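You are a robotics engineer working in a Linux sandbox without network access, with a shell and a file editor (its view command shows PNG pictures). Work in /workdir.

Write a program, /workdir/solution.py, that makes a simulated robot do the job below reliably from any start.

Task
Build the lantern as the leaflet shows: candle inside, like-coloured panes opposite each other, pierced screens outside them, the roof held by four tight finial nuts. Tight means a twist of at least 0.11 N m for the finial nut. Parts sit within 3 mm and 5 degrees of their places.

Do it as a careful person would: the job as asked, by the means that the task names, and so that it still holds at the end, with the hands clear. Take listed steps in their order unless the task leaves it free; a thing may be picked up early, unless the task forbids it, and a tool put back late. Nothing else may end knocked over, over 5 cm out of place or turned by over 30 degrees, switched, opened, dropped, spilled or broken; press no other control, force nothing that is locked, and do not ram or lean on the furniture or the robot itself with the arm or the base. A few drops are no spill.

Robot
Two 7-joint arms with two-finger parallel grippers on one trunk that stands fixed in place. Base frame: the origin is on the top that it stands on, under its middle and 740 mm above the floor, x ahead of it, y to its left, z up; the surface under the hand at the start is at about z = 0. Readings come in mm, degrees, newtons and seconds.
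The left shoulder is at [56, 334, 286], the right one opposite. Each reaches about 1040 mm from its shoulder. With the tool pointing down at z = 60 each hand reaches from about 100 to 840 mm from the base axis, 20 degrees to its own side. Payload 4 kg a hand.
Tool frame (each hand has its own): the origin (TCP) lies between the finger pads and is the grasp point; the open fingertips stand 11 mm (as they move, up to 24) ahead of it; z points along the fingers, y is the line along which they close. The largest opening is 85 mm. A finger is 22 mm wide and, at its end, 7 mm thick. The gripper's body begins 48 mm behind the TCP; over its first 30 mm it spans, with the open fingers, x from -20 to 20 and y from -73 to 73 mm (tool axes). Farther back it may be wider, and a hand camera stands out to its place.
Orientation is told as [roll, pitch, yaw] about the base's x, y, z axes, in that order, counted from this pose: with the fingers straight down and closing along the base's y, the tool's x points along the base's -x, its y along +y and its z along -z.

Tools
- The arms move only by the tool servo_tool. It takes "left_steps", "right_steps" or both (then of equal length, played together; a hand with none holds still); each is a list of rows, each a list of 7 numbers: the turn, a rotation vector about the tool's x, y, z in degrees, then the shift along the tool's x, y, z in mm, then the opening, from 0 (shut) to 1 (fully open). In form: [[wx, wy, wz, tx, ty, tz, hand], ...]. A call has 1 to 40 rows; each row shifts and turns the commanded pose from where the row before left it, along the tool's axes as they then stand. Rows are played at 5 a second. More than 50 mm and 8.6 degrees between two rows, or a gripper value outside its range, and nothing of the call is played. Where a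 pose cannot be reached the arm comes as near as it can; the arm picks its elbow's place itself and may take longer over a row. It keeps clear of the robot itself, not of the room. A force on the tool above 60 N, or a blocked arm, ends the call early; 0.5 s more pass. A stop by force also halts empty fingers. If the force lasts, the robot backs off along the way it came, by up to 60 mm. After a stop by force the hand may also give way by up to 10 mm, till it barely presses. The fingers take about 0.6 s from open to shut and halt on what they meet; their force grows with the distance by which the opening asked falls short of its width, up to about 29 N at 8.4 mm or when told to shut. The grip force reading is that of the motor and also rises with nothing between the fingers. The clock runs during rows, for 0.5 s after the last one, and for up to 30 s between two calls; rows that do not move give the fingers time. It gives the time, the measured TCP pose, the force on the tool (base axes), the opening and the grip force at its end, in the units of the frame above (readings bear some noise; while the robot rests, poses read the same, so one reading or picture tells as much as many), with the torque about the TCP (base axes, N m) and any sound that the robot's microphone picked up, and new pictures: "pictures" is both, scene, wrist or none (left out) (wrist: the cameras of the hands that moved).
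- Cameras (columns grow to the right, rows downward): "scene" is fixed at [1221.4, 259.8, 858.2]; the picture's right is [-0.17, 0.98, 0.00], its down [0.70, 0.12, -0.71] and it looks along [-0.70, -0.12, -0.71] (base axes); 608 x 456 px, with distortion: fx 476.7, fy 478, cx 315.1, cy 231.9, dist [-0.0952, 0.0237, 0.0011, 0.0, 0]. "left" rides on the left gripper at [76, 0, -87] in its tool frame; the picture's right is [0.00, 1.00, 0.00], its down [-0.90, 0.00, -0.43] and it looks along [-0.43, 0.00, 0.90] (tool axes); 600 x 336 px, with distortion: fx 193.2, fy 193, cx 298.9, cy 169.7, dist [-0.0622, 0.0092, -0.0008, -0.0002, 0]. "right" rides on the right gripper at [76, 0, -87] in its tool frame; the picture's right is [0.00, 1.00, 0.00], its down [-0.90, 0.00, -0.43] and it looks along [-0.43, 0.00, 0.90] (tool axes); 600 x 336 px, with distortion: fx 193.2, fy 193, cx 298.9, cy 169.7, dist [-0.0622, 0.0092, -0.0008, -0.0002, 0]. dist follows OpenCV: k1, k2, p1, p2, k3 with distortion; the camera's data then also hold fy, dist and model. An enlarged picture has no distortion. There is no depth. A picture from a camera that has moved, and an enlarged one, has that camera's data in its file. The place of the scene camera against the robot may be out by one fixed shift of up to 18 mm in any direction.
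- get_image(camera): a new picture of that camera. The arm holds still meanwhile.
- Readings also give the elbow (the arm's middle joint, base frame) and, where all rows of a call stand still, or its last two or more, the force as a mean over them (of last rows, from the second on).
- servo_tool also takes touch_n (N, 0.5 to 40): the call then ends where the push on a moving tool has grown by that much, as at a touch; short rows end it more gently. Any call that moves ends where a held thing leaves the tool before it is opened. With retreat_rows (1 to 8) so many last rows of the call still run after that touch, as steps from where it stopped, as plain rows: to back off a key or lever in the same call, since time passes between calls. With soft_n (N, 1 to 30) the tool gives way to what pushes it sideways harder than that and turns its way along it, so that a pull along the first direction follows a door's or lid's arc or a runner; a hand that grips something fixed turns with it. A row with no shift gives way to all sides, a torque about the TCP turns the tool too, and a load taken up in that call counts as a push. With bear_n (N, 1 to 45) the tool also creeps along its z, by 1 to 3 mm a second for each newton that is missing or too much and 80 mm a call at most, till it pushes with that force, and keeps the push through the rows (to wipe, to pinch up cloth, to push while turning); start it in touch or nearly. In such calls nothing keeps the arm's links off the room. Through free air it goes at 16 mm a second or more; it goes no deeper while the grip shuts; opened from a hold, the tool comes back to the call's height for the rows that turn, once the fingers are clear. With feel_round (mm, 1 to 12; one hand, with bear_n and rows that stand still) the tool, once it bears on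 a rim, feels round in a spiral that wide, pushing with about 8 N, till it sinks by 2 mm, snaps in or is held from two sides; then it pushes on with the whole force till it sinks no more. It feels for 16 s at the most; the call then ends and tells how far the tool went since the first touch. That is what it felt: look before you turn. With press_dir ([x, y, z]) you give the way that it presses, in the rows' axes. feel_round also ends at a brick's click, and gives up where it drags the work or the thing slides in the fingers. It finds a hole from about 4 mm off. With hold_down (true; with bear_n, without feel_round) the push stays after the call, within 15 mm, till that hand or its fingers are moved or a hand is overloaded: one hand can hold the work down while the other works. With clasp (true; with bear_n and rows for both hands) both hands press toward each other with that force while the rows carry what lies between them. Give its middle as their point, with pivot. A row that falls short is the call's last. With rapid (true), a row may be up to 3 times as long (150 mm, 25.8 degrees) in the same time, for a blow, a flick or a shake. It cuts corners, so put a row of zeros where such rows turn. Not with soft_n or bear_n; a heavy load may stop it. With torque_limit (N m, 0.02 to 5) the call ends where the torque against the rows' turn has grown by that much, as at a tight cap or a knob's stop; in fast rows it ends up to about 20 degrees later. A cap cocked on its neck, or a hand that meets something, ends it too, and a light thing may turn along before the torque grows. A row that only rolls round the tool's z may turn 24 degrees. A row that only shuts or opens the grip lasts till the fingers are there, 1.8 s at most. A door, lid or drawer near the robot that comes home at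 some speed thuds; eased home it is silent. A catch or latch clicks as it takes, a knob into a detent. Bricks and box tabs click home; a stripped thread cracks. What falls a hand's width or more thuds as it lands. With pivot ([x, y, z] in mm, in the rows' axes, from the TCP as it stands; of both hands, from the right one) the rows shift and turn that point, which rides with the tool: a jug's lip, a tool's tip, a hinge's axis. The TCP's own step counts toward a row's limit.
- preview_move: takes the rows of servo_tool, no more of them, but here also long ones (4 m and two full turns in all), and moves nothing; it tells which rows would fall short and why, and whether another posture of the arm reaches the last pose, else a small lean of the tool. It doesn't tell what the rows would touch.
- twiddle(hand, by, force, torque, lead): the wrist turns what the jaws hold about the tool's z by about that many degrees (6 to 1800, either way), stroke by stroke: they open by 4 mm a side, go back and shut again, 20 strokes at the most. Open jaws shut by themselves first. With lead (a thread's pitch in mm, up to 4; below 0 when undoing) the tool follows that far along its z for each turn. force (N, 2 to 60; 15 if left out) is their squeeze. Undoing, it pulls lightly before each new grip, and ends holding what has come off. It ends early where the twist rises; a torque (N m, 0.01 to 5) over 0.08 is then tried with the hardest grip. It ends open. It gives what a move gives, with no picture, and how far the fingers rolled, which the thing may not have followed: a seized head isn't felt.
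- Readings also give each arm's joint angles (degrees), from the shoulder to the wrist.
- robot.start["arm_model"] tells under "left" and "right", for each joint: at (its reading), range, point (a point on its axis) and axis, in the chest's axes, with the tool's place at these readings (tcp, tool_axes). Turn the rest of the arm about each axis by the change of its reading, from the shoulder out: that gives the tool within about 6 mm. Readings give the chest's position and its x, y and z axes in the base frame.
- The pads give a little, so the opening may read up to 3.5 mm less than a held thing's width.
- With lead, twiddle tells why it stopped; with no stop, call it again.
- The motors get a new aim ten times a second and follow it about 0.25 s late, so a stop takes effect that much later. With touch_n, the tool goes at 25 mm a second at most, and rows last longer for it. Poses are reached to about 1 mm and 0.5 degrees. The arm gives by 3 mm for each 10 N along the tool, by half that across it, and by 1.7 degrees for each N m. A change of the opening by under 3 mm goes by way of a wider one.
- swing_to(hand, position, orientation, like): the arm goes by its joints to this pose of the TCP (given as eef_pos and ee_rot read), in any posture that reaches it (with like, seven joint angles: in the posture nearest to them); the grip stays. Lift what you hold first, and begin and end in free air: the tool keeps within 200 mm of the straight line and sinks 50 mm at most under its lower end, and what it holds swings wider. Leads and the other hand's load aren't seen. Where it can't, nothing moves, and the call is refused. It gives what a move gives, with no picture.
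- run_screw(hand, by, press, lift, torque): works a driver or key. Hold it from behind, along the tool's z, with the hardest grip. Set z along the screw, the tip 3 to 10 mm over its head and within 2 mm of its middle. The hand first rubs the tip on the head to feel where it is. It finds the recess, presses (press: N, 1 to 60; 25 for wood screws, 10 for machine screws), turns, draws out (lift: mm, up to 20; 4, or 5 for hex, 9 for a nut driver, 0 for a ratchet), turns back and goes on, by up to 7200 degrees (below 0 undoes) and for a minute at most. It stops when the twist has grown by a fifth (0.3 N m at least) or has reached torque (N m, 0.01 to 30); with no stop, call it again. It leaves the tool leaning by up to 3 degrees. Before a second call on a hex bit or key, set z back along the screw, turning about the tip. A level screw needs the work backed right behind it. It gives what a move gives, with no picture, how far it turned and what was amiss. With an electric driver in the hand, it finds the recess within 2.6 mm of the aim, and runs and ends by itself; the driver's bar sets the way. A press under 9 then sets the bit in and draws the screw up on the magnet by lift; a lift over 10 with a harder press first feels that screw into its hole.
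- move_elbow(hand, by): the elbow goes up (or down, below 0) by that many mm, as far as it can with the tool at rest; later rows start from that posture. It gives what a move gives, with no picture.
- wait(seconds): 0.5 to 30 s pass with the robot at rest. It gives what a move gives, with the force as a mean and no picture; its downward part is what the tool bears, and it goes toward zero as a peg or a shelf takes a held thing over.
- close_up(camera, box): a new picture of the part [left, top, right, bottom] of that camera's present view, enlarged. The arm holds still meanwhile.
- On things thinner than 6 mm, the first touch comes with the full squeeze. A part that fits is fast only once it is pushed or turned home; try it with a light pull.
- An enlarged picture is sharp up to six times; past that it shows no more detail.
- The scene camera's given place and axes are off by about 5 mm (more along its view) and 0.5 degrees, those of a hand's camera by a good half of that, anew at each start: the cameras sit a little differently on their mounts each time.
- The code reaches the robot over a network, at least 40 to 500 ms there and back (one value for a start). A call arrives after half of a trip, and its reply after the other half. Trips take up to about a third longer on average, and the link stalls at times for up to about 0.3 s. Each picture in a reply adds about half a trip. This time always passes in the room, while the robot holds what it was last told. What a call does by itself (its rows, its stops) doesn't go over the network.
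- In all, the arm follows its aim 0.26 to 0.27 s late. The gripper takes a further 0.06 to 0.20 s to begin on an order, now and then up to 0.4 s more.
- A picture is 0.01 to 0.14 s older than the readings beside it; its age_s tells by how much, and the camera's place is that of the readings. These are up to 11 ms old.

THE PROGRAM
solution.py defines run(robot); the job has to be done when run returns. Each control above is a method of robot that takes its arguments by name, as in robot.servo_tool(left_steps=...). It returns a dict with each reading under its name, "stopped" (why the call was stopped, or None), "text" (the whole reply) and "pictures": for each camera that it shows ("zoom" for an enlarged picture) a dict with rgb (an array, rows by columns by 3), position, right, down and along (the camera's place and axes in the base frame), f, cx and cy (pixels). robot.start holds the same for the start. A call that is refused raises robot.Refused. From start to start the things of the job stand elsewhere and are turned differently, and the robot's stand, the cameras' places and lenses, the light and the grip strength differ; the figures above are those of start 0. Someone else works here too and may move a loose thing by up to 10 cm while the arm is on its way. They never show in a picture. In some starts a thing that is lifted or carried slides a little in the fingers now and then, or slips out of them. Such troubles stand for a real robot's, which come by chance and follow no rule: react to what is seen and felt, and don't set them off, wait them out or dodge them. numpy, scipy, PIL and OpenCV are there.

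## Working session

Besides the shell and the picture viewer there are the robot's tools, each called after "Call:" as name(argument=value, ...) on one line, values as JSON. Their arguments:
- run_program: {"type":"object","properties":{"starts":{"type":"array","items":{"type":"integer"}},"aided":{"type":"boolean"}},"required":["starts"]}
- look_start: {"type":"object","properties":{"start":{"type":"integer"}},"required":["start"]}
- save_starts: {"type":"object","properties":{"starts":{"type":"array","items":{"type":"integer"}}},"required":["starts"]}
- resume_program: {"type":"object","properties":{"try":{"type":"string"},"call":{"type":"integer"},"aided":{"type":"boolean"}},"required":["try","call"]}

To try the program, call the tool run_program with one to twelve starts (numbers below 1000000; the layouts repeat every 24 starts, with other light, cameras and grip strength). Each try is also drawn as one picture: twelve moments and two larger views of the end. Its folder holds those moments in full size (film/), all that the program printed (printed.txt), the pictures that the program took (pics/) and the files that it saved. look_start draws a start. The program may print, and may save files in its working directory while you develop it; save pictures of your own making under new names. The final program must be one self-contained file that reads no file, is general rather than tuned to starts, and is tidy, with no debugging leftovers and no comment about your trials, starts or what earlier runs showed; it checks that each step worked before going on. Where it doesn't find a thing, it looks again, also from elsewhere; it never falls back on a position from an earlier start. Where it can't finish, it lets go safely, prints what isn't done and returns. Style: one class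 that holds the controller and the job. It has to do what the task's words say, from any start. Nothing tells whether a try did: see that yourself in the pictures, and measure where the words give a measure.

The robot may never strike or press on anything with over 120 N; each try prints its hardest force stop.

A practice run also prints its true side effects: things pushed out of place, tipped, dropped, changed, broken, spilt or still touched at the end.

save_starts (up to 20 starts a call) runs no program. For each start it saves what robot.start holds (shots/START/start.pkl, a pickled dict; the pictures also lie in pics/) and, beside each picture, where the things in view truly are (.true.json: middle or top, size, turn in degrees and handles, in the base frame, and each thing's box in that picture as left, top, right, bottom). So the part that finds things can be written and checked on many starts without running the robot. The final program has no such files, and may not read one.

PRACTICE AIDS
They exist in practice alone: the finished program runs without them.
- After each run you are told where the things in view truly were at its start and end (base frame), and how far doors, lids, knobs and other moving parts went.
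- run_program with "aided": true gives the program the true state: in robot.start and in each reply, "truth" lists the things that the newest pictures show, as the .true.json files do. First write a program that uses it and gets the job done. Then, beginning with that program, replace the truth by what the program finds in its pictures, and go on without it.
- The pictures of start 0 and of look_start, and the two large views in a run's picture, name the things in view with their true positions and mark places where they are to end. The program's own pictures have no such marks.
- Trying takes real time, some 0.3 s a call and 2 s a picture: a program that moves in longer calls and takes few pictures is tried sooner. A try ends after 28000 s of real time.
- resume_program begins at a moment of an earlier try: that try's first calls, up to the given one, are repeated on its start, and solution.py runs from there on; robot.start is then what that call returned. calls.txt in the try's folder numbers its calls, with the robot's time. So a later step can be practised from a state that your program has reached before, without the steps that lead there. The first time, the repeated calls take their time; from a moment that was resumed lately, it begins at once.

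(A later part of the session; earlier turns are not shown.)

```bash
cd /workdir && ls && ls src && wc -l src/* && cat mk.py && cat src/a_head.py src/a2_parts.py
```

```text
__pycache__
base.py
chk.py
collect.py
ex.py
geo1.pkl
geo1.py
lg.py
mk.py
mont.py
mot.py
nutlog.py
pics
runs
shots
show.py
solution.py
src
src_v1
src_v2
src_v3
src_v4
src_v5
src_v6
start0
sub.py
tab.py
__pycache__
a2_parts.py
a_head.py
b_motion.py
c_vision.py
col.py
col2.py
d_find.py
data.py
dev.py
e_handle.py
f_job.py
trace.py
x_drop.py
x_fall.py
x_hem.py
x_nut.py
x_stand.py
      0 src/__pycache__
    132 src/a2_parts.py
     95 src/a_head.py
    202 src/b_motion.py
    172 src/c_vision.py
     18 src/col.py
     27 src/col2.py
    171 src/d_find.py
     10 src/data.py
      7 src/dev.py
    165 src/e_handle.py
    265 src/f_job.py
     75 src/trace.py
     31 src/x_drop.py
     35 src/x_fall.py
     35 src/x_hem.py
      4 src/x_nut.py
     33 src/x_stand.py
   1477 totalwc: src/__pycache__: Is a directory
```

```bash
cd /workdir && cat src/b_motion.py src/c_vision.py
```

```text
class LanternBuilder:
    def __init__(self, robot):
        self.robot = robot
        self.troubles = (RuntimeError, ValueError, cv2.error, robot.Refused)
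        self.reading = dict(robot.start)
        self.aim = {hand: self.tool(hand) for hand in SIDE}
        self.trust = {hand: 1 for hand in SIDE}
        self.opening = {hand: FULL_OPENING for hand in SIDE}
        self.mount = {hand: MOUNT for hand in SIDE}
        self.lens = {hand: robot.start["pictures"][hand] for hand in SIDE}
        self.shoulder = {
            hand: np.add(robot.start["chest position"],
                         robot.start["arm_model"][hand]["point"][0] * (1 - UP))
            for hand in SIDE}
        self.ceiling = 330
        self.load = {hand: None for hand in SIDE}
        self.calibrated = set()
        self.things, self.leaflet, self.clearing, self.frame = [], np.zeros((0, 3)), None, None
        self.misses = []

    # ---- Moving the arms ----

    def tool(self, hand):
        """The measured pose of a tool."""
        turn = Rotation.from_euler("xyz", self.reading[hand + "_ee_rot"], degrees=True)
        return pose(self.reading[hand + "_eef_pos"], turn.as_rotvec(degrees=True)) @ HANG

    def width(self, hand):
        return self.reading[hand + "_opening"]

    def push(self, hand):
        """The upward force on a tool."""
        return self.reading[hand + "_force"][2]

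    def note(self, hand, reply, weight=None):
        """Takes in a reply. Rows count from the commanded pose, which no reading
        tells: it is tracked by a weighted mean of the readings, begun anew after
        a call that moves the tool by itself."""
        self.reading.update(reply)
        error = inv(self.aim[hand]) @ self.tool(hand)
        if weight is None or "out of reach" in reply["text"] or norm(place_of(error)) > 12:
            self.trust[hand], weight = 0, 0.3
        if weight:
            self.trust[hand] = 0.85 * self.trust[hand] + weight
            gain = weight / self.trust[hand]
            self.aim[hand] = self.aim[hand] @ pose(place_of(error) * gain, turn_of(error) * gain)
        return reply

    def play(self, hand, path, rest=1, **options):
        """Moves a tool through poses; tells whether it got to the end unstopped."""
        path = list(path)
        path += [path[-1] if path else self.aim[hand]] * rest
        for first in range(0, len(path), 40):
            poses = [self.aim[hand], *path[first:first + 40]]
            steps = [inv(a) @ b for a, b in zip(poses, poses[1:])]
            rows = [[*turn_of(step).tolist(), *place_of(step).tolist(),
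                     float(self.opening[hand] / FULL_OPENING)] for step in steps]
            reply = self.robot.servo_tool(**{hand + "_steps": rows}, **options)
            self.reading.update(reply)
            pace = max(norm(row[3:6]) for row in rows)
            self.aim[hand] = poses[-1]
            if reply["stopped"]:
                line = unit(place_of(poses[-1]) - place_of(poses[0]))
                short = (place_of(self.tool(hand)) - place_of(poses[-1])) @ line
                self.aim[hand] = pose(line * short) @ poses[-1]
                self.note(hand, reply, 0 if "touch_n" in options else None)
            else:
                weight = 0 if pace < 0.1 else 1 if "touch_n" in options else 1 / (1 + (pace / 15) ** 2)
                self.note(hand, reply, None if "bear_n" in options else weight)
            self.check_load(hand)
            if reply["stopped"]:
                return False
        return True

    def check_load(self, hand):
        thing = self.load[hand]
        if thing and self.width(hand) < 0.45 * GRIPS[thing.kind][0]:
            self.load[hand] = None
            raise RuntimeError(f"the {thing.kind} slipped out of the fingers")

    def move(self, hand, goal, pace=30, **options):
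        """Moves a tool straight to a pose, by so many mm a row."""
        return self.play(hand, between(self.aim[hand], goal, pace), **options)

    def rise(self, hand, by, **options):
        return self.move(hand, shift(z=by) @ self.aim[hand], **options)

    def grip(self, hand, opening):
        """Opens or shuts the fingers, and gives the width that they come to."""
        self.opening[hand] = opening
        self.play(hand, [], rest=3)
        return self.width(hand)

    def limbs(self, hand, where):
        """The elbow and the wrist at a tool pose, in the usual elbow-up posture."""
        shoulder = self.shoulder[hand]
        wrist = carry(where, (0, 0, -WRIST))
        span, line = norm(wrist - shoulder), unit(wrist - shoulder)
        along = min(UPPER_ARM, (UPPER_ARM ** 2 - FOREARM ** 2 + span ** 2) / (2 * span))
        out = SIDE[hand] * unit(np.cross(UP, line))
        up = unit(unit(UP - line[2] * line) + 0.35 * out)
        return shoulder + along * line + np.sqrt(UPPER_ARM ** 2 - along ** 2) * up, wrist

    def twist(self, hand, where):
        """The turn of the last joint at a tool pose."""
        elbow, wrist = self.limbs(hand, where)
        return bearing((wrist - elbow) @ where[:3, :3])

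    def slack(self, hand, where):
        """How much reach is left at a tool pose, in the arm's length and in the wrist's bend."""
        elbow, wrist = self.limbs(hand, where)
        return min(REACH - norm(wrist - self.shoulder[hand]), 25 + 70 * unit(wrist - elbow) @ where[:3, 2])

    def within_reach(self, hand, where, pivot):
        """Leans a tool pose outwards about a point, as far as its reach calls for."""
        axis = unit(np.cross(pivot - self.shoulder[hand], UP))
        for _ in range(120):
            if self.slack(hand, where) >= 0:
                break
            where = swing(pivot, axis / 2) @ where
        return where

    def travel(self, hand, goal):
        """Goes up till the hand and its load clear everything, then across and down to a pose.
        An elbow that will come low is first raised as far as it goes."""
        start, thing, hang = self.aim[hand], self.load[hand], FINGERTIP
        if norm(place_of(goal - start)[:2]) < 15 and norm(turn_of(inv(start) @ goal)) < 8:
            hang = -np.inf
        elif thing:
            bulk = carry(inv(thing.hold), PARTS[thing.kind].bulk)
            hang = SLIDE + max(-(bulk @ where[2, :3]).min() for where in (start, goal))
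        begin, end = place_of(start), place_of(goal)
        joint = -SIDE[hand] * self.reading[hand + "_joint angles"][6]
        first = joint + wrap(self.twist(hand, start) - joint)
        last = self.twist(hand, goal)
        over = [np.r_[place[:2], max(place[2], self.ceiling + hang)] for place in (begin, end)]
        stations = [(*begin, 0), (*over[0], 0), (*over[1], 1), (*end, 1)]
        path = [start]
        for a, b in zip(stations, stations[1:]):
            previous, leg = path[-1], len(path)
            for *place, part in np.linspace(a, b, 121)[1:]:
                axis = unit((1 - part) * start[:3, 2] + part * goal[:3, 2])
                bend = np.degrees(np.arccos(np.clip(axis @ start[:3, 2], -1, 1)))
                where = pose(place, unit(np.cross(start[:3, 2], axis)) * bend) @ pose(-begin) @ start
                where = self.within_reach(hand, where, np.array(place))
                where = where @ spin(self.twist(hand, where) - first - part * (last - first))
                step = inv(path[-1]) @ where
                if norm(place_of(step)) > 45 or np.trace(step) < 2 + 2 * np.cos(np.radians(8)):
                    path += between(path[-1], previous, 46)
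                previous = where
            if norm(previous - path[-1]) > 0.01:
                path += between(path[-1], previous, 46)
        if self.limbs(hand, goal)[0][2] < 500:
            self.follow(hand, path[:leg])
            self.note(hand, self.robot.move_elbow(hand=hand, by=200))
            path = path[leg - 1:]
        self.follow(hand, path)

    def follow(self, hand, path):
        """Moves a tool along a free path, from its first pose to its last."""
        if not self.play(hand, path[1:], rest=2):
            raise RuntimeError(f"the {hand} arm was stopped on its way")
        if norm(place_of(self.tool(hand) - path[-1])) > 12:
            raise RuntimeError(f"the {hand} arm could not get to {place_of(path[-1]).round()}")

    def park(self, hand):
        """Takes an arm up, out of the other one's way, and into its usual posture."""
        place = self.shoulder[hand] + ((380, 70, 90) if hand == "left" else (280, -40, 90))
        self.travel(hand, pose(place) @ spin(180) @ HANG)
        usual = [0, 0, 0, 95, 0, 85, 0]
        if np.abs(np.subtract(self.reading[hand + "_joint angles"], usual)).max() > 50:
            self.note(hand, self.robot.swing_to(
                hand=hand, position=place.tolist(), orientation=[0, 0, 180], like=usual))

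    # ---- Taking pictures ----

    def snap(self, hand, centre, size):
        """An enlarged picture of a ball of that radius, as a hand's camera sees it now."""
        lens, tool = self.lens[hand], self.tool(hand)
        ball = np.add(centre, size * unit(np.array(list(product((-1, 0, 1), repeat=3)), float)))
        seen = carry(inv(tool @ self.mount[hand]), ball)
        flat = np.clip(seen[:, :2] / np.maximum(seen[:, 2:], 1), -1.7, 1.7)
        square = (flat ** 2).sum(1, keepdims=True)
        flat *= 1 + square * (lens["dist"][0] + square * lens["dist"][1])
        pixels = flat * lens["f"] + (lens["cx"], lens["cy"])
        limit = np.array(lens["rgb"].shape[1::-1])
        half = np.minimum(np.ptp(pixels, axis=0) / 2, limit / 2)
        half = limit * max(*(half / limit), 1 / 12)
        middle = np.clip((pixels.min(0) + pixels.max(0)) / 2, half, limit - half)
        box = np.r_[middle - half, middle + half].round().astype(int).tolist()
        picture = self.robot.close_up(camera=hand, box=box)["pictures"]["zoom"]
        return SimpleNamespace(hand=hand, tool=tool, width=self.width(hand), rgb=np.asarray(picture["rgb"]),
                               load=self.load[hand] and SimpleNamespace(**vars(self.load[hand])),
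                               focus=picture["f"], middle=np.array([picture["cx"], picture["cy"]]))

    def view_from(self, hand, eye, twist=0):
        """Takes a hand's camera to a place, or as near as the arm likes, to look down from there."""
        out = (eye - self.shoulder[hand]) * (1 - UP)
        eye = eye + unit(out) * (np.clip(norm(out), 0.6 * eye[2], 820) - norm(out))
        where = pose(eye) @ spin(bearing(out) + 180 + twist) @ HANG @ pose(-place_of(MOUNT))
        self.opening[hand] = 0 if self.load[hand] else FULL_OPENING
        self.travel(hand, self.within_reach(hand, where, eye))

    # ---- Reading pictures ----

    def project(self, view, points):
        seen = carry(inv(view.tool @ self.mount[view.hand]), points)
        return seen[..., :2] / np.maximum(seen[..., 2:], 1) * view.focus + view.middle

    def eye(self, view):
        return place_of(view.tool @ self.mount[view.hand])

    @staticmethod
    def tint(view, colour=None):
        """How much each pixel is of a colour, from 0 to 1; without one, its log brightness."""
        if not hasattr(view, "tints"):
            rgb = cv2.GaussianBlur(view.rgb.astype(np.float32), (0, 0), 0.8)
            red, green, blue = np.log(rgb + 4).transpose(2, 0, 1)
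            warm, yellow = red - green, green - blue
            excess = {"brass": np.minimum(yellow - 0.6 * warm - 0.36, 0.63 - warm),
                      "white": np.minimum(np.minimum(0.09 - warm, 0.2 - yellow), blue - 4.4),
                      "orange": np.minimum(warm - 0.63, yellow),
                      "purple": -0.3 - yellow,
                      "yellow": (yellow - 0.5) / 2.5,
                      "steel": (0.45 - warm - yellow) / 3}
            view.tints = {name: np.clip(0.5 + value / 0.16, 0, 1) for name, value in excess.items()}
            view.tints["glass"] = view.tints["orange"] + view.tints["purple"]
            view.tints["any"], view.tints[None] = np.ones_like(warm), np.log(rgb + 20)
        return view.tints[colour]

    def share(self, views, colour, points):
        """At each point, the share of the views that show a colour there."""
        total, count = 0, 0.6
        for view in views:
            pixels = self.project(view, points).astype(np.float32)
            shown, seen = (cv2.remap(self.tint(view, name), pixels, None, cv2.INTER_LINEAR) for name in (colour, "any"))
            total, count = total + shown, count + seen
        return total / count

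    def spot(self, views, kind, others):
        """Yields rough poses where a survey shows a kind of part, the likeliest first."""
        model = PARTS[kind]
        scores, yaws = np.full(TABLE.shape[:2], -1.0), np.zeros(TABLE.shape[:2])
        for signs in model.signs:
            maps = [self.share(views, colour, TABLE + UP * points[0, 2]) for colour, points, _ in signs]
            for yaw in [0] if model.tilts else range(0, model.period, 4):
                score = np.zeros_like(scores)
                for shares, (_, points, weight) in zip(maps, signs):
                    for step in (carry(spin(yaw), points)[:, :2] / CELL).round().astype(int):
                        score += np.roll(shares, -step, (0, 1)) * (weight / len(points))
                yaws[score > scores] = yaw
                scores = np.maximum(scores, score)
        left, right = (norm(TABLE - self.shoulder[hand] * (1 - UP), axis=-1) for hand in SIDE)
        covered = binary_erosion(self.share(views, "any", TABLE + 17 * UP) > 0.5, iterations=7)
        scores[~covered | (left > 950) | (np.minimum(left, right) < 170)] = -1
        taken = [self.leaflet, *[carry(other.pose, PARTS[other.kind].bulk) for other in others]]
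        while True:
            cells = ((np.concatenate(taken) - TABLE[0, 0])[:, :2] / CELL).round().astype(int)
            mask = np.zeros(scores.shape, bool)
            mask[tuple(np.clip(cells, 0, np.array(scores.shape) - 1).T)] = True
            scores[binary_dilation(mask, iterations=5)] = -1
            best = np.unravel_index(scores.argmax(), scores.shape)
            if scores[best] < 0.25:
                return
            where = pose(TABLE[best] + UP * model.level) @ spin(yaws[best])
            taken = [carry(where, model.bulk)]
            yield where

    def spot_leaflet(self, views):
        """Points that fill the room over the largest white patch of the table."""
        white = self.share(views, "white", TABLE) > 0.5
        labels, count = label(white)
        patch = np.zeros(white.shape, np.uint8)
        if count:
            cells = np.argwhere(labels == np.bincount(labels[white]).argmax())
            cv2.fillConvexPoly(patch, cv2.convexHull(cells[:, ::-1].astype(np.int32)), 1)
        feet = TABLE[::2, ::2][patch[::2, ::2] > 0]
        return np.concatenate([feet + UP * height for height in np.linspace(0, 265, 16)])

    def hidden(self, view, kind):
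        """The pixels in which the fingers or their load hide a kind of part."""
        finger = np.concatenate([oblong(12, 4.5, finger_reach(view.width) + 1) + (0, view.width / 2 + 3.5, 0),
                                 oblong(12, 9, -20) + (0, view.width / 2 + 8, 0), oblong(20, 30, -48) + (0, 43, 0)])
        bodies = [finger, finger * (1, -1, 1)]
        if view.load and view.load.kind != kind:
            bodies.append(carry(inv(view.load.hold), PARTS[view.load.kind].bulk))
        mask = np.zeros(view.rgb.shape[:2], np.uint8)
        for body in bodies:
            pixels = np.clip(self.project(view, carry(view.tool, body)), -9000, 9000).astype(np.int32)
            cv2.fillConvexPoly(mask, cv2.convexHull(pixels), 1)
        return mask

    def outline(self, view, kind, where):
        """Points on the edges that a part shows (in its own axes), and the normals to them in the picture."""
        model = PARTS[kind]
        pieces = model.edges[model.edges[:, 0, 2] < carry(inv(where), self.eye(view))[2]]
        for body in model.bodies:
            corners = self.project(view, carry(where, body)).astype(np.float32)
            hull = cv2.convexHull(corners, returnPoints=False).ravel()
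            pieces = np.concatenate([pieces, dashes(body[hull], np.ptp(body[:, 2]) / 16)])
        ends = self.project(view, carry(where, pieces))
        inside = ((ends > 3) & (ends < np.array(view.rgb.shape[1::-1]) - 4)).all((1, 2))
        ends, pieces = ends[inside], pieces[inside]
        shown = self.hidden(view, kind)[tuple(ends[:, 0, ::-1].astype(int).T)] == 0
        return pieces[shown].mean(1), unit(ends[shown, 1] - ends[shown, 0])[:, ::-1] * (1, -1)

    def gauge(self, view, kind, where):
        """Pixels to the mm at a part."""
        seen = carry(inv(view.tool @ self.mount[view.hand]) @ where, UP * PARTS[kind].size[2] * 0.7)
        return view.focus / max(seen[2], 50)

    @staticmethod
    def contrast(image, pixels, normals):
        """The step in a picture across rows of points; in a tint, only a step down counts."""
        inner, outer = (cv2.remap(image, (pixels + way * normals).astype(np.float32), None,
                                  cv2.INTER_LINEAR, borderMode=cv2.BORDER_REPLICATE) for way in (-1, 1))
        return norm(inner - outer, axis=-1) if image.ndim == 3 else np.maximum(inner - outer, 0)

    def search(self, views, kind, poses, shifts, step):
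        """Of some poses, each moved by some shifts, the one whose edges the pictures show best."""
        scores = np.zeros((len(poses), len(shifts)))
        for view in views:
            reach = max(1, 0.6 * step * self.gauge(view, kind, poses[0]))
            image = cv2.GaussianBlur(self.tint(view, PARTS[kind].colour), (0, 0), 0.6 * reach)
            for score, where in zip(scores, poses):
                points, normals = self.outline(view, kind, where)
                if len(points):
                    pixels = self.project(view, carry(where, points) + shifts[:, None])
                    score += np.tanh(2 * self.contrast(image, pixels, normals * reach)).sum(1) / (len(points) + 5)
        best, nudge = np.unravel_index(scores.argmax(), scores.shape)
        return pose(shifts[nudge]) @ poses[best]

    def trace(self, view, kind, where, reach):
        """Where the picture has a part's edges, up to so many mm from where they are expected."""
        points, normals = self.outline(view, kind, where)
        if not len(points):
            return points, normals, normals, 0
        gauge = self.gauge(view, kind, where)
        offsets = np.linspace(-1, 1, 41) * (reach * gauge + 0.5)
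        pixels = self.project(view, carry(where, points)) + offsets[:, None, None] * normals
        steps = self.contrast(self.tint(view, PARTS[kind].colour), pixels, normals * max(0.8, 0.25 * gauge))
        best = steps.argmax(0)
        found = (steps.max(0) > 0.1) & (best > 0) & (best < 40)
        return points[found], normals[found] / gauge, pixels[best, range(len(best))][found], len(points)

    def fit(self, views, kind, where, free, reaches=(1.5, 1, 0.8), axes=np.eye(3)):
        """Fits a part's pose to the edges in the pictures. free names the shifts (0 to 2) and turns
        (3 to 5) that it may take in some axes, and those of the camera on its mount (6 to 11)."""
        hand = views[0].hand
        for reach in reaches:
            traces = [self.trace(view, kind, where, reach) for view in views]
            centre, mount = carry(where, UP * PARTS[kind].size[2] / 2), self.mount[hand]

            def moved(values):
                change = np.zeros(12)
                change[free] = values
                self.mount[hand] = mount @ pose(change[6:9], change[9:])
                return pose(axes @ change[:3]) @ swing(centre, axes @ change[3:6]) @ where

            def misses(values):
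                trial = moved(values)
                return np.concatenate([0.05 * values] + [
                    ((self.project(view, carry(trial, points)) - pixels) * normals).sum(1)
                    for view, (points, normals, pixels, _) in zip(views, traces)])

            where = moved(least_squares(misses, np.zeros(len(free)), loss="cauchy", f_scale=reach / 4,
                                        xtol=1e-3, ftol=1e-4).x)
        return where

    def match(self, view, kind, where):
        """The share of a part's edges that a picture shows where a pose puts them."""
        points, normals, pixels, count = self.trace(view, kind, where, 2)
        misses = ((self.project(view, carry(where, points)) - pixels) * normals).sum(1)
        return (np.abs(misses) < 0.8).sum() / (count + 5)
```

```bash
cd /workdir && cat mk.py && cat src/a_head.py src/a2_parts.py
```

```text
import sys
P=['a_head','a2_parts','b_motion','c_vision','d_find','e_handle','f_job']+([] if 'final' in sys.argv else ['trace']+sys.argv[1:])
s=''.join(open(f'/workdir/src/{p}.py').read()+('\n' if p=='a2_parts' else '') for p in P)
compile(s,'solution.py','exec'); open('/workdir/solution.py','w').write(s); print(len(s.split('\n')),'lines')
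"""Builds the pierced lantern: candle, panes, screens, roof and four finial nuts.

Lengths are in mm and angles in degrees. A pose is a 4 x 4 matrix in the base
frame; the origin of a part is the middle of its foot, with z along its height.
"""
from functools import partial
from itertools import islice, product
from types import SimpleNamespace

import cv2
import numpy as np
from numpy.linalg import inv, norm
from scipy.ndimage import binary_dilation, binary_erosion, label
from scipy.optimize import least_squares
from scipy.spatial import cKDTree
from scipy.spatial.transform import Rotation


def pose(place=(0, 0, 0), turn=(0, 0, 0)):
    """The pose at a place, turned by a rotation vector."""
    result = np.eye(4)
    result[:3, :3] = cv2.Rodrigues(np.radians(np.array(turn, float)))[0]
    result[:3, 3] = place
    return result


def shift(x=0, y=0, z=0):
    return pose((x, y, z))


def spin(angle):
    return pose(turn=(0, 0, angle))


def pitch(angle):
    return pose(turn=(0, angle, 0))


def swing(centre, turn):
    """The motion that turns things about a point."""
    return pose(centre, turn) @ pose(-np.array(centre, float))


def place_of(where):
    return where[:3, 3].copy()


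def turn_of(where):
    return Rotation.from_matrix(where[:3, :3]).as_rotvec(degrees=True)


def between(start, goal, pace):
    """Poses that lead straight to a goal, by no more than so many mm and 8 degrees a step."""
    step, turn = place_of(inv(start) @ goal), turn_of(inv(start) @ goal)
    count = int(max(norm(step) / pace, norm(turn) / 8.1)) + 1
    return [start @ pose(step * part, turn * part) for part in np.arange(1, count + 1) / count]


def carry(where, points):
    return np.asarray(points, float) @ where[:3, :3].T + where[:3, 3]


def unit(vector):
    return vector / np.maximum(norm(vector, axis=-1, keepdims=True), 1e-9)


def bearing(vector):
    return np.degrees(np.arctan2(vector[1], vector[0]))


def heading(angle):
    return np.array([np.cos(np.radians(angle)), np.sin(np.radians(angle)), 0])


def wrap(angle, period=360):
    return (angle + period / 2) % period - period / 2


def tilt_of(where):
    """The angle between a pose's z axis and the vertical."""
    return np.degrees(np.arccos(np.clip(where[2, 2], -1, 1)))


# The robot.
UP = np.array([0.0, 0.0, 1.0])
HANG = pitch(180)
SIDE, OTHER = {"left": 1, "right": -1}, {"left": "right", "right": "left"}
UPPER_ARM, FOREARM, WRIST, REACH = 420.8, 314.3, 309.5, 715
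FULL_OPENING, FINGERTIP, APPROACH, SLIDE = 85, 23.5, 60, 25
MOUNT = shift(76, 0, -87) @ pitch(-25.5) @ spin(90)


def finger_reach(opening):
    """How far the fingertips stand ahead of the TCP."""
    return FINGERTIP - 12.5 * (opening / FULL_OPENING) ** 2


def lattice(*axes):
    return np.stack(np.meshgrid(*axes, indexing="ij"), -1).reshape(-1, len(axes)).astype(float)


def span(reach, step):
    """Even steps from -reach to reach."""
    return np.linspace(-reach, reach, 2 * round(reach / step) + 1)


def oblong(x, y, z):
    return np.array([(x, y, z), (-x, y, z), (-x, -y, z), (x, -y, z)], float)


def circle(radius, z, count=24):
    return np.array([radius * heading(360 * i / count) + z * UP for i in range(count)])


def dashes(corners, step):
    """Cuts a closed polygon into short pieces, each given by its two ends."""
    ring = np.concatenate([corners, corners[:1]])
    run = np.r_[0, np.cumsum(norm(np.diff(ring, axis=0), axis=1))]
    marks = np.arange(step / 2, run[-1], step)[:, None] + (-0.2, 0.2)
    return np.stack([np.interp(marks, run, column) for column in ring.T], -1)


def block(x, y, low, high):
    """Points that fill an upright box."""
    return lattice(span(x, 6), span(y, min(y, 6)), span((high - low) / 2, min(6, high - low) / 2) + (low + high) / 2)


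def turned(*rings):
    """Points on a round body, from rings that are each given by a radius and a height."""
    return np.concatenate([circle(*ring) for ring in rings])


def part(size, bulk, signs, edges=(), bodies=(), colour=None, tilts=(), period=10, level=8):
    """A kind of part. bulk fills it. signs tell it in a survey: lists of a colour, points at one
    height and a weight. The cameras fit the edges of its upward faces and the outlines of convex
    bodies. It can rest at these tilts, looks the same after a turn by its period, and is sought at its level."""
    return SimpleNamespace(size=np.array(size, float), bulk=np.concatenate(bulk), signs=signs,
                           edges=np.concatenate([np.zeros((0, 2, 3)), *edges]), bodies=bodies,
                           colour=colour, tilts=tilts, period=period, level=level)


def sheet(colour, thickness, end):
    """A pane or a screen. Its corners are cut off; end is the edge of the cut that shows best."""
    signs = [(colour, lattice(span(38, 19), (0,), (height,)), 0.5) for height in (50, 120)]
    signs += [(colour, lattice(span(30, 30), (-20, 20), (120,)), -0.5),
              (colour, lattice((-54, 54), (0,), (120,)), -0.5)]
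    sides = lattice(span(40, 4), (-thickness / 2, thickness / 2), (SHEET_HEIGHT,))
    ends = lattice((-end, end), span(0.5, 0.2), (SHEET_HEIGHT + 42 - end,))
    edges = [sides[:, None] + ((-0.2, 0, 0), (0.2, 0, 0)), ends[:, None] + ((0, -0.2, 0), (0, 0.2, 0))]
    return part((90, thickness, SHEET_HEIGHT), [block(45, thickness / 2, 0, SHEET_HEIGHT)], [signs], edges, period=180)


# The parts.
FLOOR, POST_TOP, THREAD_TOP, STUD_TOP, SHEET_HEIGHT, PLATE, BOARD = 18, 146, 154.5, 160, 124, 3, 8
POSTS = oblong(54, 54, 0)
TORQUE = 0.2  # N m: well over what counts as tight, and under what makes the fingers slip.
SQUARE = [("brass", dashes(oblong(reach, reach, 15), 30)[:, 0], weight) for reach, weight in ((60, 1), (80, -1))]
PARTS = {
    "frame": part(
        (140, 140, STUD_TOP), [block(70, 70, 0, FLOOR), *[block(8, 8, 0, 156) + post for post in POSTS]],
        [SQUARE + [("brass", POSTS + 138 * UP, 1)]],
        [dashes(oblong(70, 70, FLOOR), 14), dashes(circle(28.2, 27), 10), dashes(circle(25, 27), 10),
         *[dashes(oblong(8.1, 8.1, POST_TOP) + post, 2.7) for post in POSTS]], period=90, level=0),
    "roof": part(
        (138, 138, 80), [block(69, 69, 0, PLATE), block(32, 32, 0, 40), block(11, 11, 40, 78)],
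        [SQUARE + [("brass", POSTS + 138 * UP, -0.3)]],
        [dashes(oblong(69, 69, PLATE), 6), *[dashes(circle(3.7, PLATE) + post, 2) for post in POSTS]], period=90),
    "candle": part(
        (44, 44, 86), [block(20, 20, 0, 65), block(3, 3, 65, 86)],
        [[("white", circle(12, 70, 6), 1), ("white", circle(45, 70, 12), -1)],
         [("white", circle(14, 34, 6), 1), ("white", circle(55, 34, 12), -1)]],
        bodies=[turned((21.5, 0), (22.2, 1.5), (22.2, 64.5), (21.7, 65.5)),
                turned((1.3, 62.5), (3.2, 66), (3.7, 70), (2.6, 78), (0.3, 86))], tilts=(0, 90)),
    "nut": part(
        (22, 22, 30), [block(10, 10, 0, 28)],
        [[("brass", circle(4, 17, 4), 1), ("brass", circle(25, 17, 12), -1)]],
        bodies=[turned((8.5, 0), (11, 5.7), (11, 18), (0.7, 30))], colour="yellow", tilts=(0, 88, 126)),
    "orange pane": sheet("orange", 3, 45),
    "purple pane": sheet("purple", 3, 45),
    "screen": sheet("brass", 2, 42),
}
PARTS["lantern"] = part(
    (140, 140, 226), [block(70, 70, 0, 149), PARTS["roof"].bulk + POST_TOP * UP,
                      *[block(10, 10, 149, 178) + post for post in POSTS]],
    [[(colour, points + 134 * UP, weight) for colour, points, weight in SQUARE]],
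    [dashes(oblong(69, 69, POST_TOP + PLATE)[::-1], 4)], colour="brass", period=90, level=0)
PARTS["stud"] = part((6, 6, 11), [block(2, 2, 0, 11)], [], colour="steel",
                     bodies=[turned((2, 0), (2.7, 6), (2.7, 10.5), (1.9, 12.4), (0.2, 13.2))])
ROWS = (-78, -26, 26, 78)
SLOTS = lattice((65, -65), ROWS, (0,))
PARTS["rack"] = part(
    (220, 160, SHEET_HEIGHT), [block(120, 100, 0, 22)],
    [[("glass", lattice((30, 65, 100), ROWS, (100,)), 1),
      ("glass", lattice((30, 65, 100), span(104, 52), (100,)), -0.5),
      ("glass", lattice((10, 120), ROWS, (100,)), -0.3),
      ("brass", lattice((-30, -65, -100), ROWS, (100,)), 0.5)]],
    [PARTS["orange pane" if slot[0] > 0 else "screen"].edges + slot for slot in SLOTS], period=360)
KIT = {"rack": 1, "frame": 1, "roof": 1, "candle": 1, "nut": 4}
SHEETS = {"orange pane": "orange", "purple pane": "purple", "screen": "brass"}

# For each part: its width between the pads, and the opening with which the fingers go round it.
GRIPS = {"orange pane": (3, 26), "purple pane": (3, 26), "screen": (2, 26),
         "roof": (26, 50), "candle": (44, 70), "nut": (21.5, 35)}

# For each part in a hand: the height and the radius of what shows, and the ways in which it can slide.
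IN_HAND = {"roof": (0, 80, [0, 1, 2, 5]), "candle": (40, 55, [0, 2, 4]), "nut": (15, 28, [2])}
MOUNT_FREEDOMS = [6, 7, 8, 9, 10, 11]

# Where a camera looks at a part from: the wrist's twist, the way out and aside, and the height.
NEAR = [(0, -40, -110, 385), (0, -40, 110, 385)]
STATIONS = {"frame": [(-100, 60, 0, 300), *NEAR, (0, 95, 0, 295), (100, 25, 0, 335)],
            "rack": [(0, 0, -70, 420), (0, 50, 0, 420), (0, 0, 70, 420)],
            "lantern": [(0, 0, -60, 420), (0, 0, 60, 420)],
            "nut": [(0, 0, -110, 385), (0, 0, 110, 385)],
            **{kind: [(0, 0, 0, 295)] for kind in SHEETS}}

# The cells of the table that a survey covers.
CELL = 4
TABLE = lattice(np.arange(40, 1000, CELL), np.arange(-400, 680, CELL), (0,)).reshape(240, 270, 3)
FAN = [(356, 12), (548, 12), (716, 12), (716, -14), (716, -40), (548, -40), (548, -14), (356, -14), (356, -40)]

# Balls (x, y, z, radius) that fill a hand, in its tool's axes.
HAND = np.array([(0, side * y, z, 16) for side in (-1, 1) for y, z in ((45, -42), (58, -56), (55, -72), (25, -62))]
                + [(82, 0, -92, 24), (-40, 0, -88, 22), (50, -22, -145, 36), (50, 22, -145, 36), (0, 0, -95, 38)]
                + [(0, 0, -z, 48) for z in range(140, 360, 40)], float)
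FINGER = [(x, 3.5, z, 5) for x in (-6, 6) for z in (17, 6, -6)] + [(0, 10, -18, 11), (0, 17, -30, 13)]
```

```bash
cd /workdir && cat src/d_find.py src/e_handle.py
```

```text
    # ---- Finding things ----

    def sweep(self, hand, centres):
        """Pictures of the table from high over some places."""
        views = []
        for centre in centres:
            out = (centre - self.shoulder[hand]) * (1 - UP)
            eye = centre * (1 - UP) - unit(out) * (norm(out) - 500) / 6 + 470 * UP
            self.view_from(hand, eye)
            views.append(self.snap(hand, centre * (1 - UP), 190))
        return views

    def fan(self, hand, turn=0):
        return [self.shoulder[hand] + radius * heading(SIDE[hand] * (angle + turn)) for radius, angle in FAN]

    @staticmethod
    def underside(kind, where):
        """The height of a part's lowest point."""
        return carry(where, PARTS[kind].bodies[0] if PARTS[kind].tilts else PARTS[kind].bulk)[:, 2].min()

    def resting(self, kind, place, tilt, yaw):
        """The pose of a round part that rests on a place."""
        where = spin(yaw) @ pitch(tilt) @ shift(z=-PARTS[kind].size[2] / 2 if tilt > 45 else 0)
        return pose(place - UP * self.underside(kind, where)) @ where

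    @staticmethod
    def middle(thing):
        return carry(thing.pose, UP * PARTS[thing.kind].size[2] / 2)

    @staticmethod
    def freedoms(kind, where):
        """The shifts and turns that a resting part shows."""
        return [0, 1] if PARTS[kind].bodies and tilt_of(where) < 45 else [0, 1, 5]

    @staticmethod
    def align(kind, where, like):
        """Of the like poses of an upright part, the one that is turned least from another pose."""
        turn = bearing(like[:, 0]) - bearing(where[:, 0])
        return where @ spin(turn - wrap(turn, PARTS[kind].period))

    def snap_at(self, hand, thing, margin):
        size = PARTS[thing.kind].size
        if size[2] > 100:
            return self.snap(hand, carry(thing.pose, UP * min(size[2] - 10, 149)), 0.55 * size[0] + margin)
        return self.snap(hand, self.middle(thing), 0.62 * size.max() + margin)

    def locate_round(self, views, kind, centre):
        """The pose of a round part near a place: it may stand or lie, on the table or on a board."""
        fits = []
        for tilt in PARTS[kind].tilts:
            for yaws in np.arange(0, 360, 15).reshape(4, -1) if tilt else [[0]]:
                where = self.search(views, kind, [self.resting(kind, centre, tilt, yaw) for yaw in yaws],
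                                    lattice(span(21, 3), span(21, 3), (0, BOARD)), 3)
                where = self.fit(views, kind, where, [2, *self.freedoms(kind, where)], (6, 4.5, 3, 1.2))
                height = self.underside(kind, where)
                where = shift(z=BOARD * (height > BOARD / 2) - height) @ where
                fits.append(self.fit(views, kind, where, self.freedoms(kind, where), (2, 1.2, 0.8)))
        where = max(fits, key=lambda where: sum(self.match(view, kind, where) for view in views))
        if kind == "candle" and tilt_of(where) > 45:
            flame = lattice((0,), (-1, 1), range(70, 82, 2))
            where = max((where, where @ shift(z=65) @ pitch(180)),
                        key=lambda end: self.share(views, "brass", carry(end, flame)[None]).mean())
        return where

    def locate_square(self, views, kind, rough, calibrate):
        """The pose of an upright part with corners, from a rough one."""
        step = 1 if kind in SHEETS else 2.5
        where = self.search(views, kind, [rough @ spin(angle) for angle in span(7, 1.2)],
                            lattice(span(6 * step, step), span(6 * step, step), (0,)), step)
        reaches = (7, 6, 5, 4, 3, 2, 1.2, 0.8) if calibrate else (2 * step, 1.5 * step, step, 1.2, 0.8)
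        free = [0, 1, 5] + [2] * (kind == "roof") + MOUNT_FREEDOMS * calibrate
        return self.align(kind, self.fit(views, kind, where, free, reaches), rough)

    def miscoloured(self, views, kind, where):
        """Whether a sheet's upper edge shows that it is of another kind."""
        rim = carry(where, lattice(span(36, 6), (0,), (SHEET_HEIGHT,)))[None]
        return kind in SHEETS and any((self.share(views, colour, rim).mean() > 0.12) != (colour == SHEETS[kind])
                                      for colour in ("orange", "purple"))

    def stations(self, hand, thing, turn):
        """Where a camera is to look at a thing from, each place with the wrist's twist.
        They are turned round the thing, and farther if something would hide a nut."""
        centre, obstacles = self.middle(thing), self.obstacles(thing)

        def plan(extra):
            for twist, *offset in STATIONS.get(thing.kind, NEAR):
                twist = np.clip(twist + turn + extra, -115, 115)
                yield centre * (1 - UP) + carry(spin(bearing(centre - self.shoulder[hand]) + twist), offset), twist

        def room(extra):
            sights = np.linspace(centre, [eye for eye, _ in plan(extra)], 30)[2:]
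            return min(obstacles.query(sights)[0].min(), 18)

        return plan(max(sorted(range(-105, 106, 15), key=abs), key=room) if thing.kind == "nut" else 0)

    def inspect(self, hand, thing, turn=0):
        """Looks at a thing from near by and fits its pose; tells whether it is there.
        A hand's first sight of the frame also shows how its camera sits on its mount."""
        kind, centre, views = thing.kind, self.middle(thing) * (1 - UP), []
        for eye, twist in self.stations(hand, thing, turn):
            self.view_from(hand, eye, twist)
            views.append(self.snap_at(hand, thing, 12))
        mount, calibrate = self.mount[hand], kind == "frame" and hand not in self.calibrated
        if PARTS[kind].tilts:
            where, enough = self.locate_round(views, kind, centre), 0.46
        else:
            where, enough = self.locate_square(views, kind, thing.pose, calibrate), 0.25 if kind == "rack" else 0.38
        matches = [self.match(view, kind, where) for view in views]
        if np.mean(matches) < enough or min(matches) < 0.6 * enough or self.miscoloured(views, kind, where):
            self.mount[hand] = mount
            return False
        if calibrate:
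            self.calibrated.add(hand)
        thing.pose, thing.views = where, views
        return True

    def find(self, hand, thing):
        """Finds a thing where it was last seen, or else round there, or else anywhere on the table."""
        if self.inspect(hand, thing):
            return
        racked = (*SHEETS, "rack") if thing.kind in SHEETS else ()
        last, others = thing.pose, [other for other in self.things if other is not thing and other.kind not in racked]
        for centres, reach, turn in ((self.middle(thing) + circle(80, 0, 4), 180, 25),
                                     (self.fan(hand, -4), 2000, -25), (self.fan(hand, 6), 2000, 50)):
            spots = (spot for spot in self.spot(self.sweep(hand, centres), thing.kind, others)
                     if norm(place_of(spot - last)) < reach and norm(place_of(spot - self.aim[OTHER[hand]])[:2]) > 250)
            for where in islice(spots, 3):
                guess = SimpleNamespace(kind=thing.kind, pose=self.align(thing.kind, where, last))
                if self.inspect(hand, guess, turn):
                    thing.pose, thing.views = guess.pose, guess.views
                    return
        raise RuntimeError(f"the {thing.kind} was not found")

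    def confirm(self, hand, thing, slack=4, enough=0.3):
        """Takes a last look at a thing from where the hand is; tells whether it is still there."""
        kind, view = thing.kind, self.snap_at(hand, thing, 14)
        where = self.search([view], kind, [thing.pose], lattice(span(slack, 1), span(slack, 1), (0,)), 1.2)
        where = self.fit([view], kind, where, self.freedoms(kind, where))
        if self.match(view, kind, where) < enough:
            return False
        if thing.views and thing is not self.frame and norm(place_of(where - thing.pose)) < 2.5:
            where = self.fit([*thing.views, view], kind, where, self.freedoms(kind, where))
        thing.pose = where
        return True

    def confirm_seat(self, hand, seat):
        """Takes a last look at the frame or, once the roof hides that, at the bare stud under a seat."""
        if self.frame.kind == "frame":
            return self.confirm(hand, self.frame)
        expected = self.frame.pose @ shift(*seat[:2, 3], POST_TOP + PLATE)
        stud = SimpleNamespace(kind="stud", pose=expected, views=[])
        seen = self.confirm(hand, stud, 8, 0.55)
        self.frame.pose = pose(place_of(stud.pose - expected)) @ self.frame.pose
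        return seen

    def regard(self, hand):
        """Looks at the load between the fingers, notes how it sits now and gives how far it has slid."""
        thing, tool = self.load[hand], self.tool(hand)
        kind, expected = thing.kind, tool @ inv(thing.hold)
        if kind not in IN_HAND:
            return 0
        height, size, free = IN_HAND[kind]
        view = self.snap(hand, carry(expected, height * UP) - 8 * UP, size)
        step, reaches = (1.2, (1, 0.6)) if kind == "nut" else (2, (3.5, 2.2, 1.5, 1, 0.8))
        where = self.search([view], kind, [expected], -UP * np.arange(-3, 0.45 * PARTS[kind].size[2], 0.7)[:, None], step)
        where = self.fit([view], kind, where, free, reaches, spin(bearing(tool[:3, 1]) - 90)[:3, :3])
        if self.match(view, kind, where) < 0.3:
            return 0
        self.seize(hand, thing, where)
        return norm(place_of(where - expected))

    # ---- Taking and putting things ----

    @staticmethod
    def grasp(height, lean=0, depth=0):
        """A tool pose in a part's axes: the pads meet the part's axis at a height, so far past the TCP."""
        return shift(z=height) @ pitch(lean) @ HANG @ shift(z=-depth)

    def obstacles(self, but):
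        points = [carry(thing.pose, PARTS[thing.kind].bulk) for thing in self.things if thing is not but]
        return cKDTree(np.concatenate([*points, self.leaflet]))

    def strain(self, hand, where, obstacles, opening=None):
        """How near a tool pose and the way to it come to the arm's limits and to other things."""
        if abs(where[2, 1]) > 0.36 or where[2, 2] > -0.4:
            return np.inf
        elbow, wrist = self.limbs(hand, where)
        forearm, outward = unit(wrist - elbow), unit((wrist - self.shoulder[hand]) * (1 - UP))
        margins = [1 - 2.5 * abs(where[2, 1]), (160 - abs(self.twist(hand, where))) / 105,
                   ((forearm - forearm @ where[:3, 2] * where[:3, 2]) @ outward - 0.15) / 0.25,
                   ((carry(where, HAND[:, :3])[:, 2] - HAND[:, 3]).min() - BOARD) / 15,
                   (norm((wrist - self.shoulder[OTHER[hand]])[:2]) - 220) / 20]
        if min(margins) > 0:
            margins.append(min(self.slack(hand, where), self.slack(hand, where @ shift(z=-APPROACH)) + 5) / 20)
        if min(margins) > 0:
            fingers = [(x, side * (opening / 2 + y), z, radius)
                       for side in (-1, 1) for x, y, z, radius in FINGER if opening]
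            balls = np.array([*HAND, *fingers])
            centres = carry(where, balls[:, :3] - UP * np.array([0, 0.5, 1])[:, None, None] * APPROACH)
            links = np.linspace((self.shoulder[hand], elbow), (elbow, wrist), 8)[1:]
            for points, radii in ((centres, balls[:, 3]), (links, (72, 45))):
                margins.append((obstacles.query(points, distance_upper_bound=90)[0] - radii).min() / 15)
        return sum(max(1 - margin, 0) ** 2 for margin in margins) if min(margins) > 0 else np.inf

    def effort(self, hand, kind, where, hold, obstacles, opening=None):
        """The strain of holding a resting thing, how near the fingertips come to what
        it rests on, and how often the fingers have missed when they came that way."""
        tool = where @ hold
        strain = self.strain(hand, tool, obstacles, opening)
        if strain == np.inf:
            return strain
        tips = [oblong(11, width / 2 + 7, finger_reach(width)) for width in GRIPS[kind]]
        gap = carry(tool, tips)[..., 2].min() - self.underside(kind, where)
        misses = sum(norm(place_of(miss - tool)) < 20 and norm(turn_of(inv(miss) @ tool)) < 35 for miss in self.misses)
        return strain + max(1 - gap / 4, 0) ** 2 + 3 * misses if gap > 0.8 else np.inf

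    def choose(self, hand, thing, holds, targets=()):
        """Of some holds, each with a cost, the easiest by which to take a thing and to put it at
        a target. Gives the thing's like pose that it counts from, the hold and the target, or None."""
        kind, obstacles = thing.kind, self.obstacles(thing)
        sources = [thing.pose @ spin(angle) for angle in range(0, 360, PARTS[kind].period)]
        best, way = np.inf, None
        for hold, cost in sorted(holds, key=lambda option: option[1]):
            if cost >= best:
                break
            takes = [self.effort(hand, kind, source, hold, obstacles, GRIPS[kind][1]) for source in sources]
            cost += min(takes)
            if cost < best:
                puts = [self.effort(hand, kind, target, hold, obstacles) + min(tilt_of(target), 20) / 20
                        for target in targets] or [0]
                if cost + min(puts) < best:
                    best = cost + min(puts)
                    way = sources[np.argmin(takes)], hold, (targets or [None])[np.argmin(puts)]
        return way

    def close_in(self, hand, kind, goal):
        """Goes the last way to a grasp and shuts the fingers, or else backs away with open ones."""
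        width, opening = GRIPS[kind]
        self.move(hand, goal @ shift(z=8 - APPROACH), pace=8)
        if not self.move(hand, goal, pace=4, touch_n=5):
            self.move(hand, self.aim[hand] @ shift(z=-1.5))
        if norm(place_of(self.tool(hand) - goal)) > 10 or abs(self.grip(hand, 0) - width) > 1.2 + width / 15:
            self.misses.append(goal)
            self.grip(hand, opening)
            self.move(hand, goal @ shift(z=-APPROACH), pace=10)
            raise RuntimeError(f"the fingers missed the {kind}")

    def take(self, hand, thing, way):
        """Picks a thing up in a chosen way."""
        if way is None:
            raise RuntimeError(f"the {thing.kind} can't be taken where it is")
        thing.pose, hold, _ = way
        self.opening[hand] = GRIPS[thing.kind][1]
        self.travel(hand, thing.pose @ hold @ shift(z=-APPROACH))
        if not self.confirm(hand, thing):
            raise RuntimeError(f"the {thing.kind} has been moved")
        self.close_in(hand, thing.kind, thing.pose @ hold)
        if thing.kind in IN_HAND:
            thing.views = []
            self.confirm(hand, thing, 2)
        self.seize(hand, thing, thing.pose)
        self.rise(hand, 20, pace=8)
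        if self.regard(hand) > 8:
            self.lower(hand, thing.pose)
            self.release(hand, thing.pose)
            raise RuntimeError(f"the {thing.kind} slid in the fingers")

    def seize(self, hand, thing, where):
        """Notes a thing as held at a pose, but centred and squared between the pads."""
        held = inv(self.tool(hand)) @ where
        axis = held[:3, 2] * (1, 0, 1)
        held = swing(carry(held, UP * place_of(inv(held))[2]),
                     np.degrees(np.cross(held[:3, 2], unit(axis)))) @ held
        if thing.kind in SHEETS:
            held = held @ spin(wrap(bearing(inv(held)[:, 0]), 180))
        thing.hold = inv(shift(y=-held[1, 3]) @ held)
        self.load[hand] = thing

    def gap(self, hand, seat):
        """How far the load is above a seat."""
        return self.tool(hand)[2, 3] - (seat @ self.load[hand].hold)[2, 3]

    def lower(self, hand, seat, near=14, force=5):
        """Lowers the load onto a seat till it touches, slowly for the last mm, and gives the gap.
        A load that slips out meanwhile is next looked for on that seat."""
        thing = self.load[hand]
        goal = seat @ thing.hold
        try:
            if self.gap(hand, seat) < near + 2 or self.move(hand, shift(z=near) @ goal, pace=5, touch_n=force):
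                self.move(hand, shift(z=-4) @ goal, pace=1.5, touch_n=force)
        except RuntimeError:
            thing.pose, thing.views = seat, []
            raise
        return self.gap(hand, seat)

    def release(self, hand, seat, opening=None, back=APPROACH):
        """Lets go of the load at a seat and draws the fingers away from it."""
        thing, self.load[hand] = self.load[hand], None
        thing.pose, thing.views = seat, []
        self.grip(hand, opening or GRIPS[thing.kind][1])
        self.move(hand, self.aim[hand] @ shift(z=-back), pace=10)

    def probe(self, hand, goal):
        """Presses the shut fingertips down to a tool pose, and gives how far above it they are held up."""
        self.grip(hand, 0)
        if self.move(hand, shift(z=8) @ goal, pace=5, touch_n=12):
            self.move(hand, shift(z=-5) @ goal, pace=1.5, touch_n=6)
        gap = self.tool(hand)[2, 3] - goal[2, 3]
        self.rise(hand, 30)
        return gap

    def set_down(self, hand, seat):
        """Carries the load to a place on the table and leaves it there."""
        self.travel(hand, shift(z=45) @ seat @ self.load[hand].hold)
        self.regard(hand)
        self.move(hand, shift(z=35) @ seat @ self.load[hand].hold, pace=5, touch_n=5)
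        self.lower(hand, seat)
        self.release(hand, seat)

    def bring(self, hand, seats, height, back=0):
        """Carries the load over the frame, its foot at a height and so far back from the camera, and
        sees where the frame is. Gives the easiest of some seats, which are in the frame's axes."""
        hold = self.load[hand].hold
        for _ in range(3):
            obstacles = self.obstacles(self.load[hand])
            seat = min(seats, key=lambda seat: (self.strain(hand, self.frame.pose @ seat @ hold, obstacles),
                                                abs(self.twist(hand, self.frame.pose @ seat @ hold))))
            goal = shift(z=height - seat[2, 3]) @ self.frame.pose @ seat @ hold
            self.travel(hand, pose(-back * goal[:3, 0]) @ goal)
            if self.confirm_seat(hand, seat):
                return self.frame.pose @ seat
            self.park(hand)
            self.find(OTHER[hand], self.frame)
            self.park(OTHER[hand])
        raise RuntimeError("the frame can't be made out")
```

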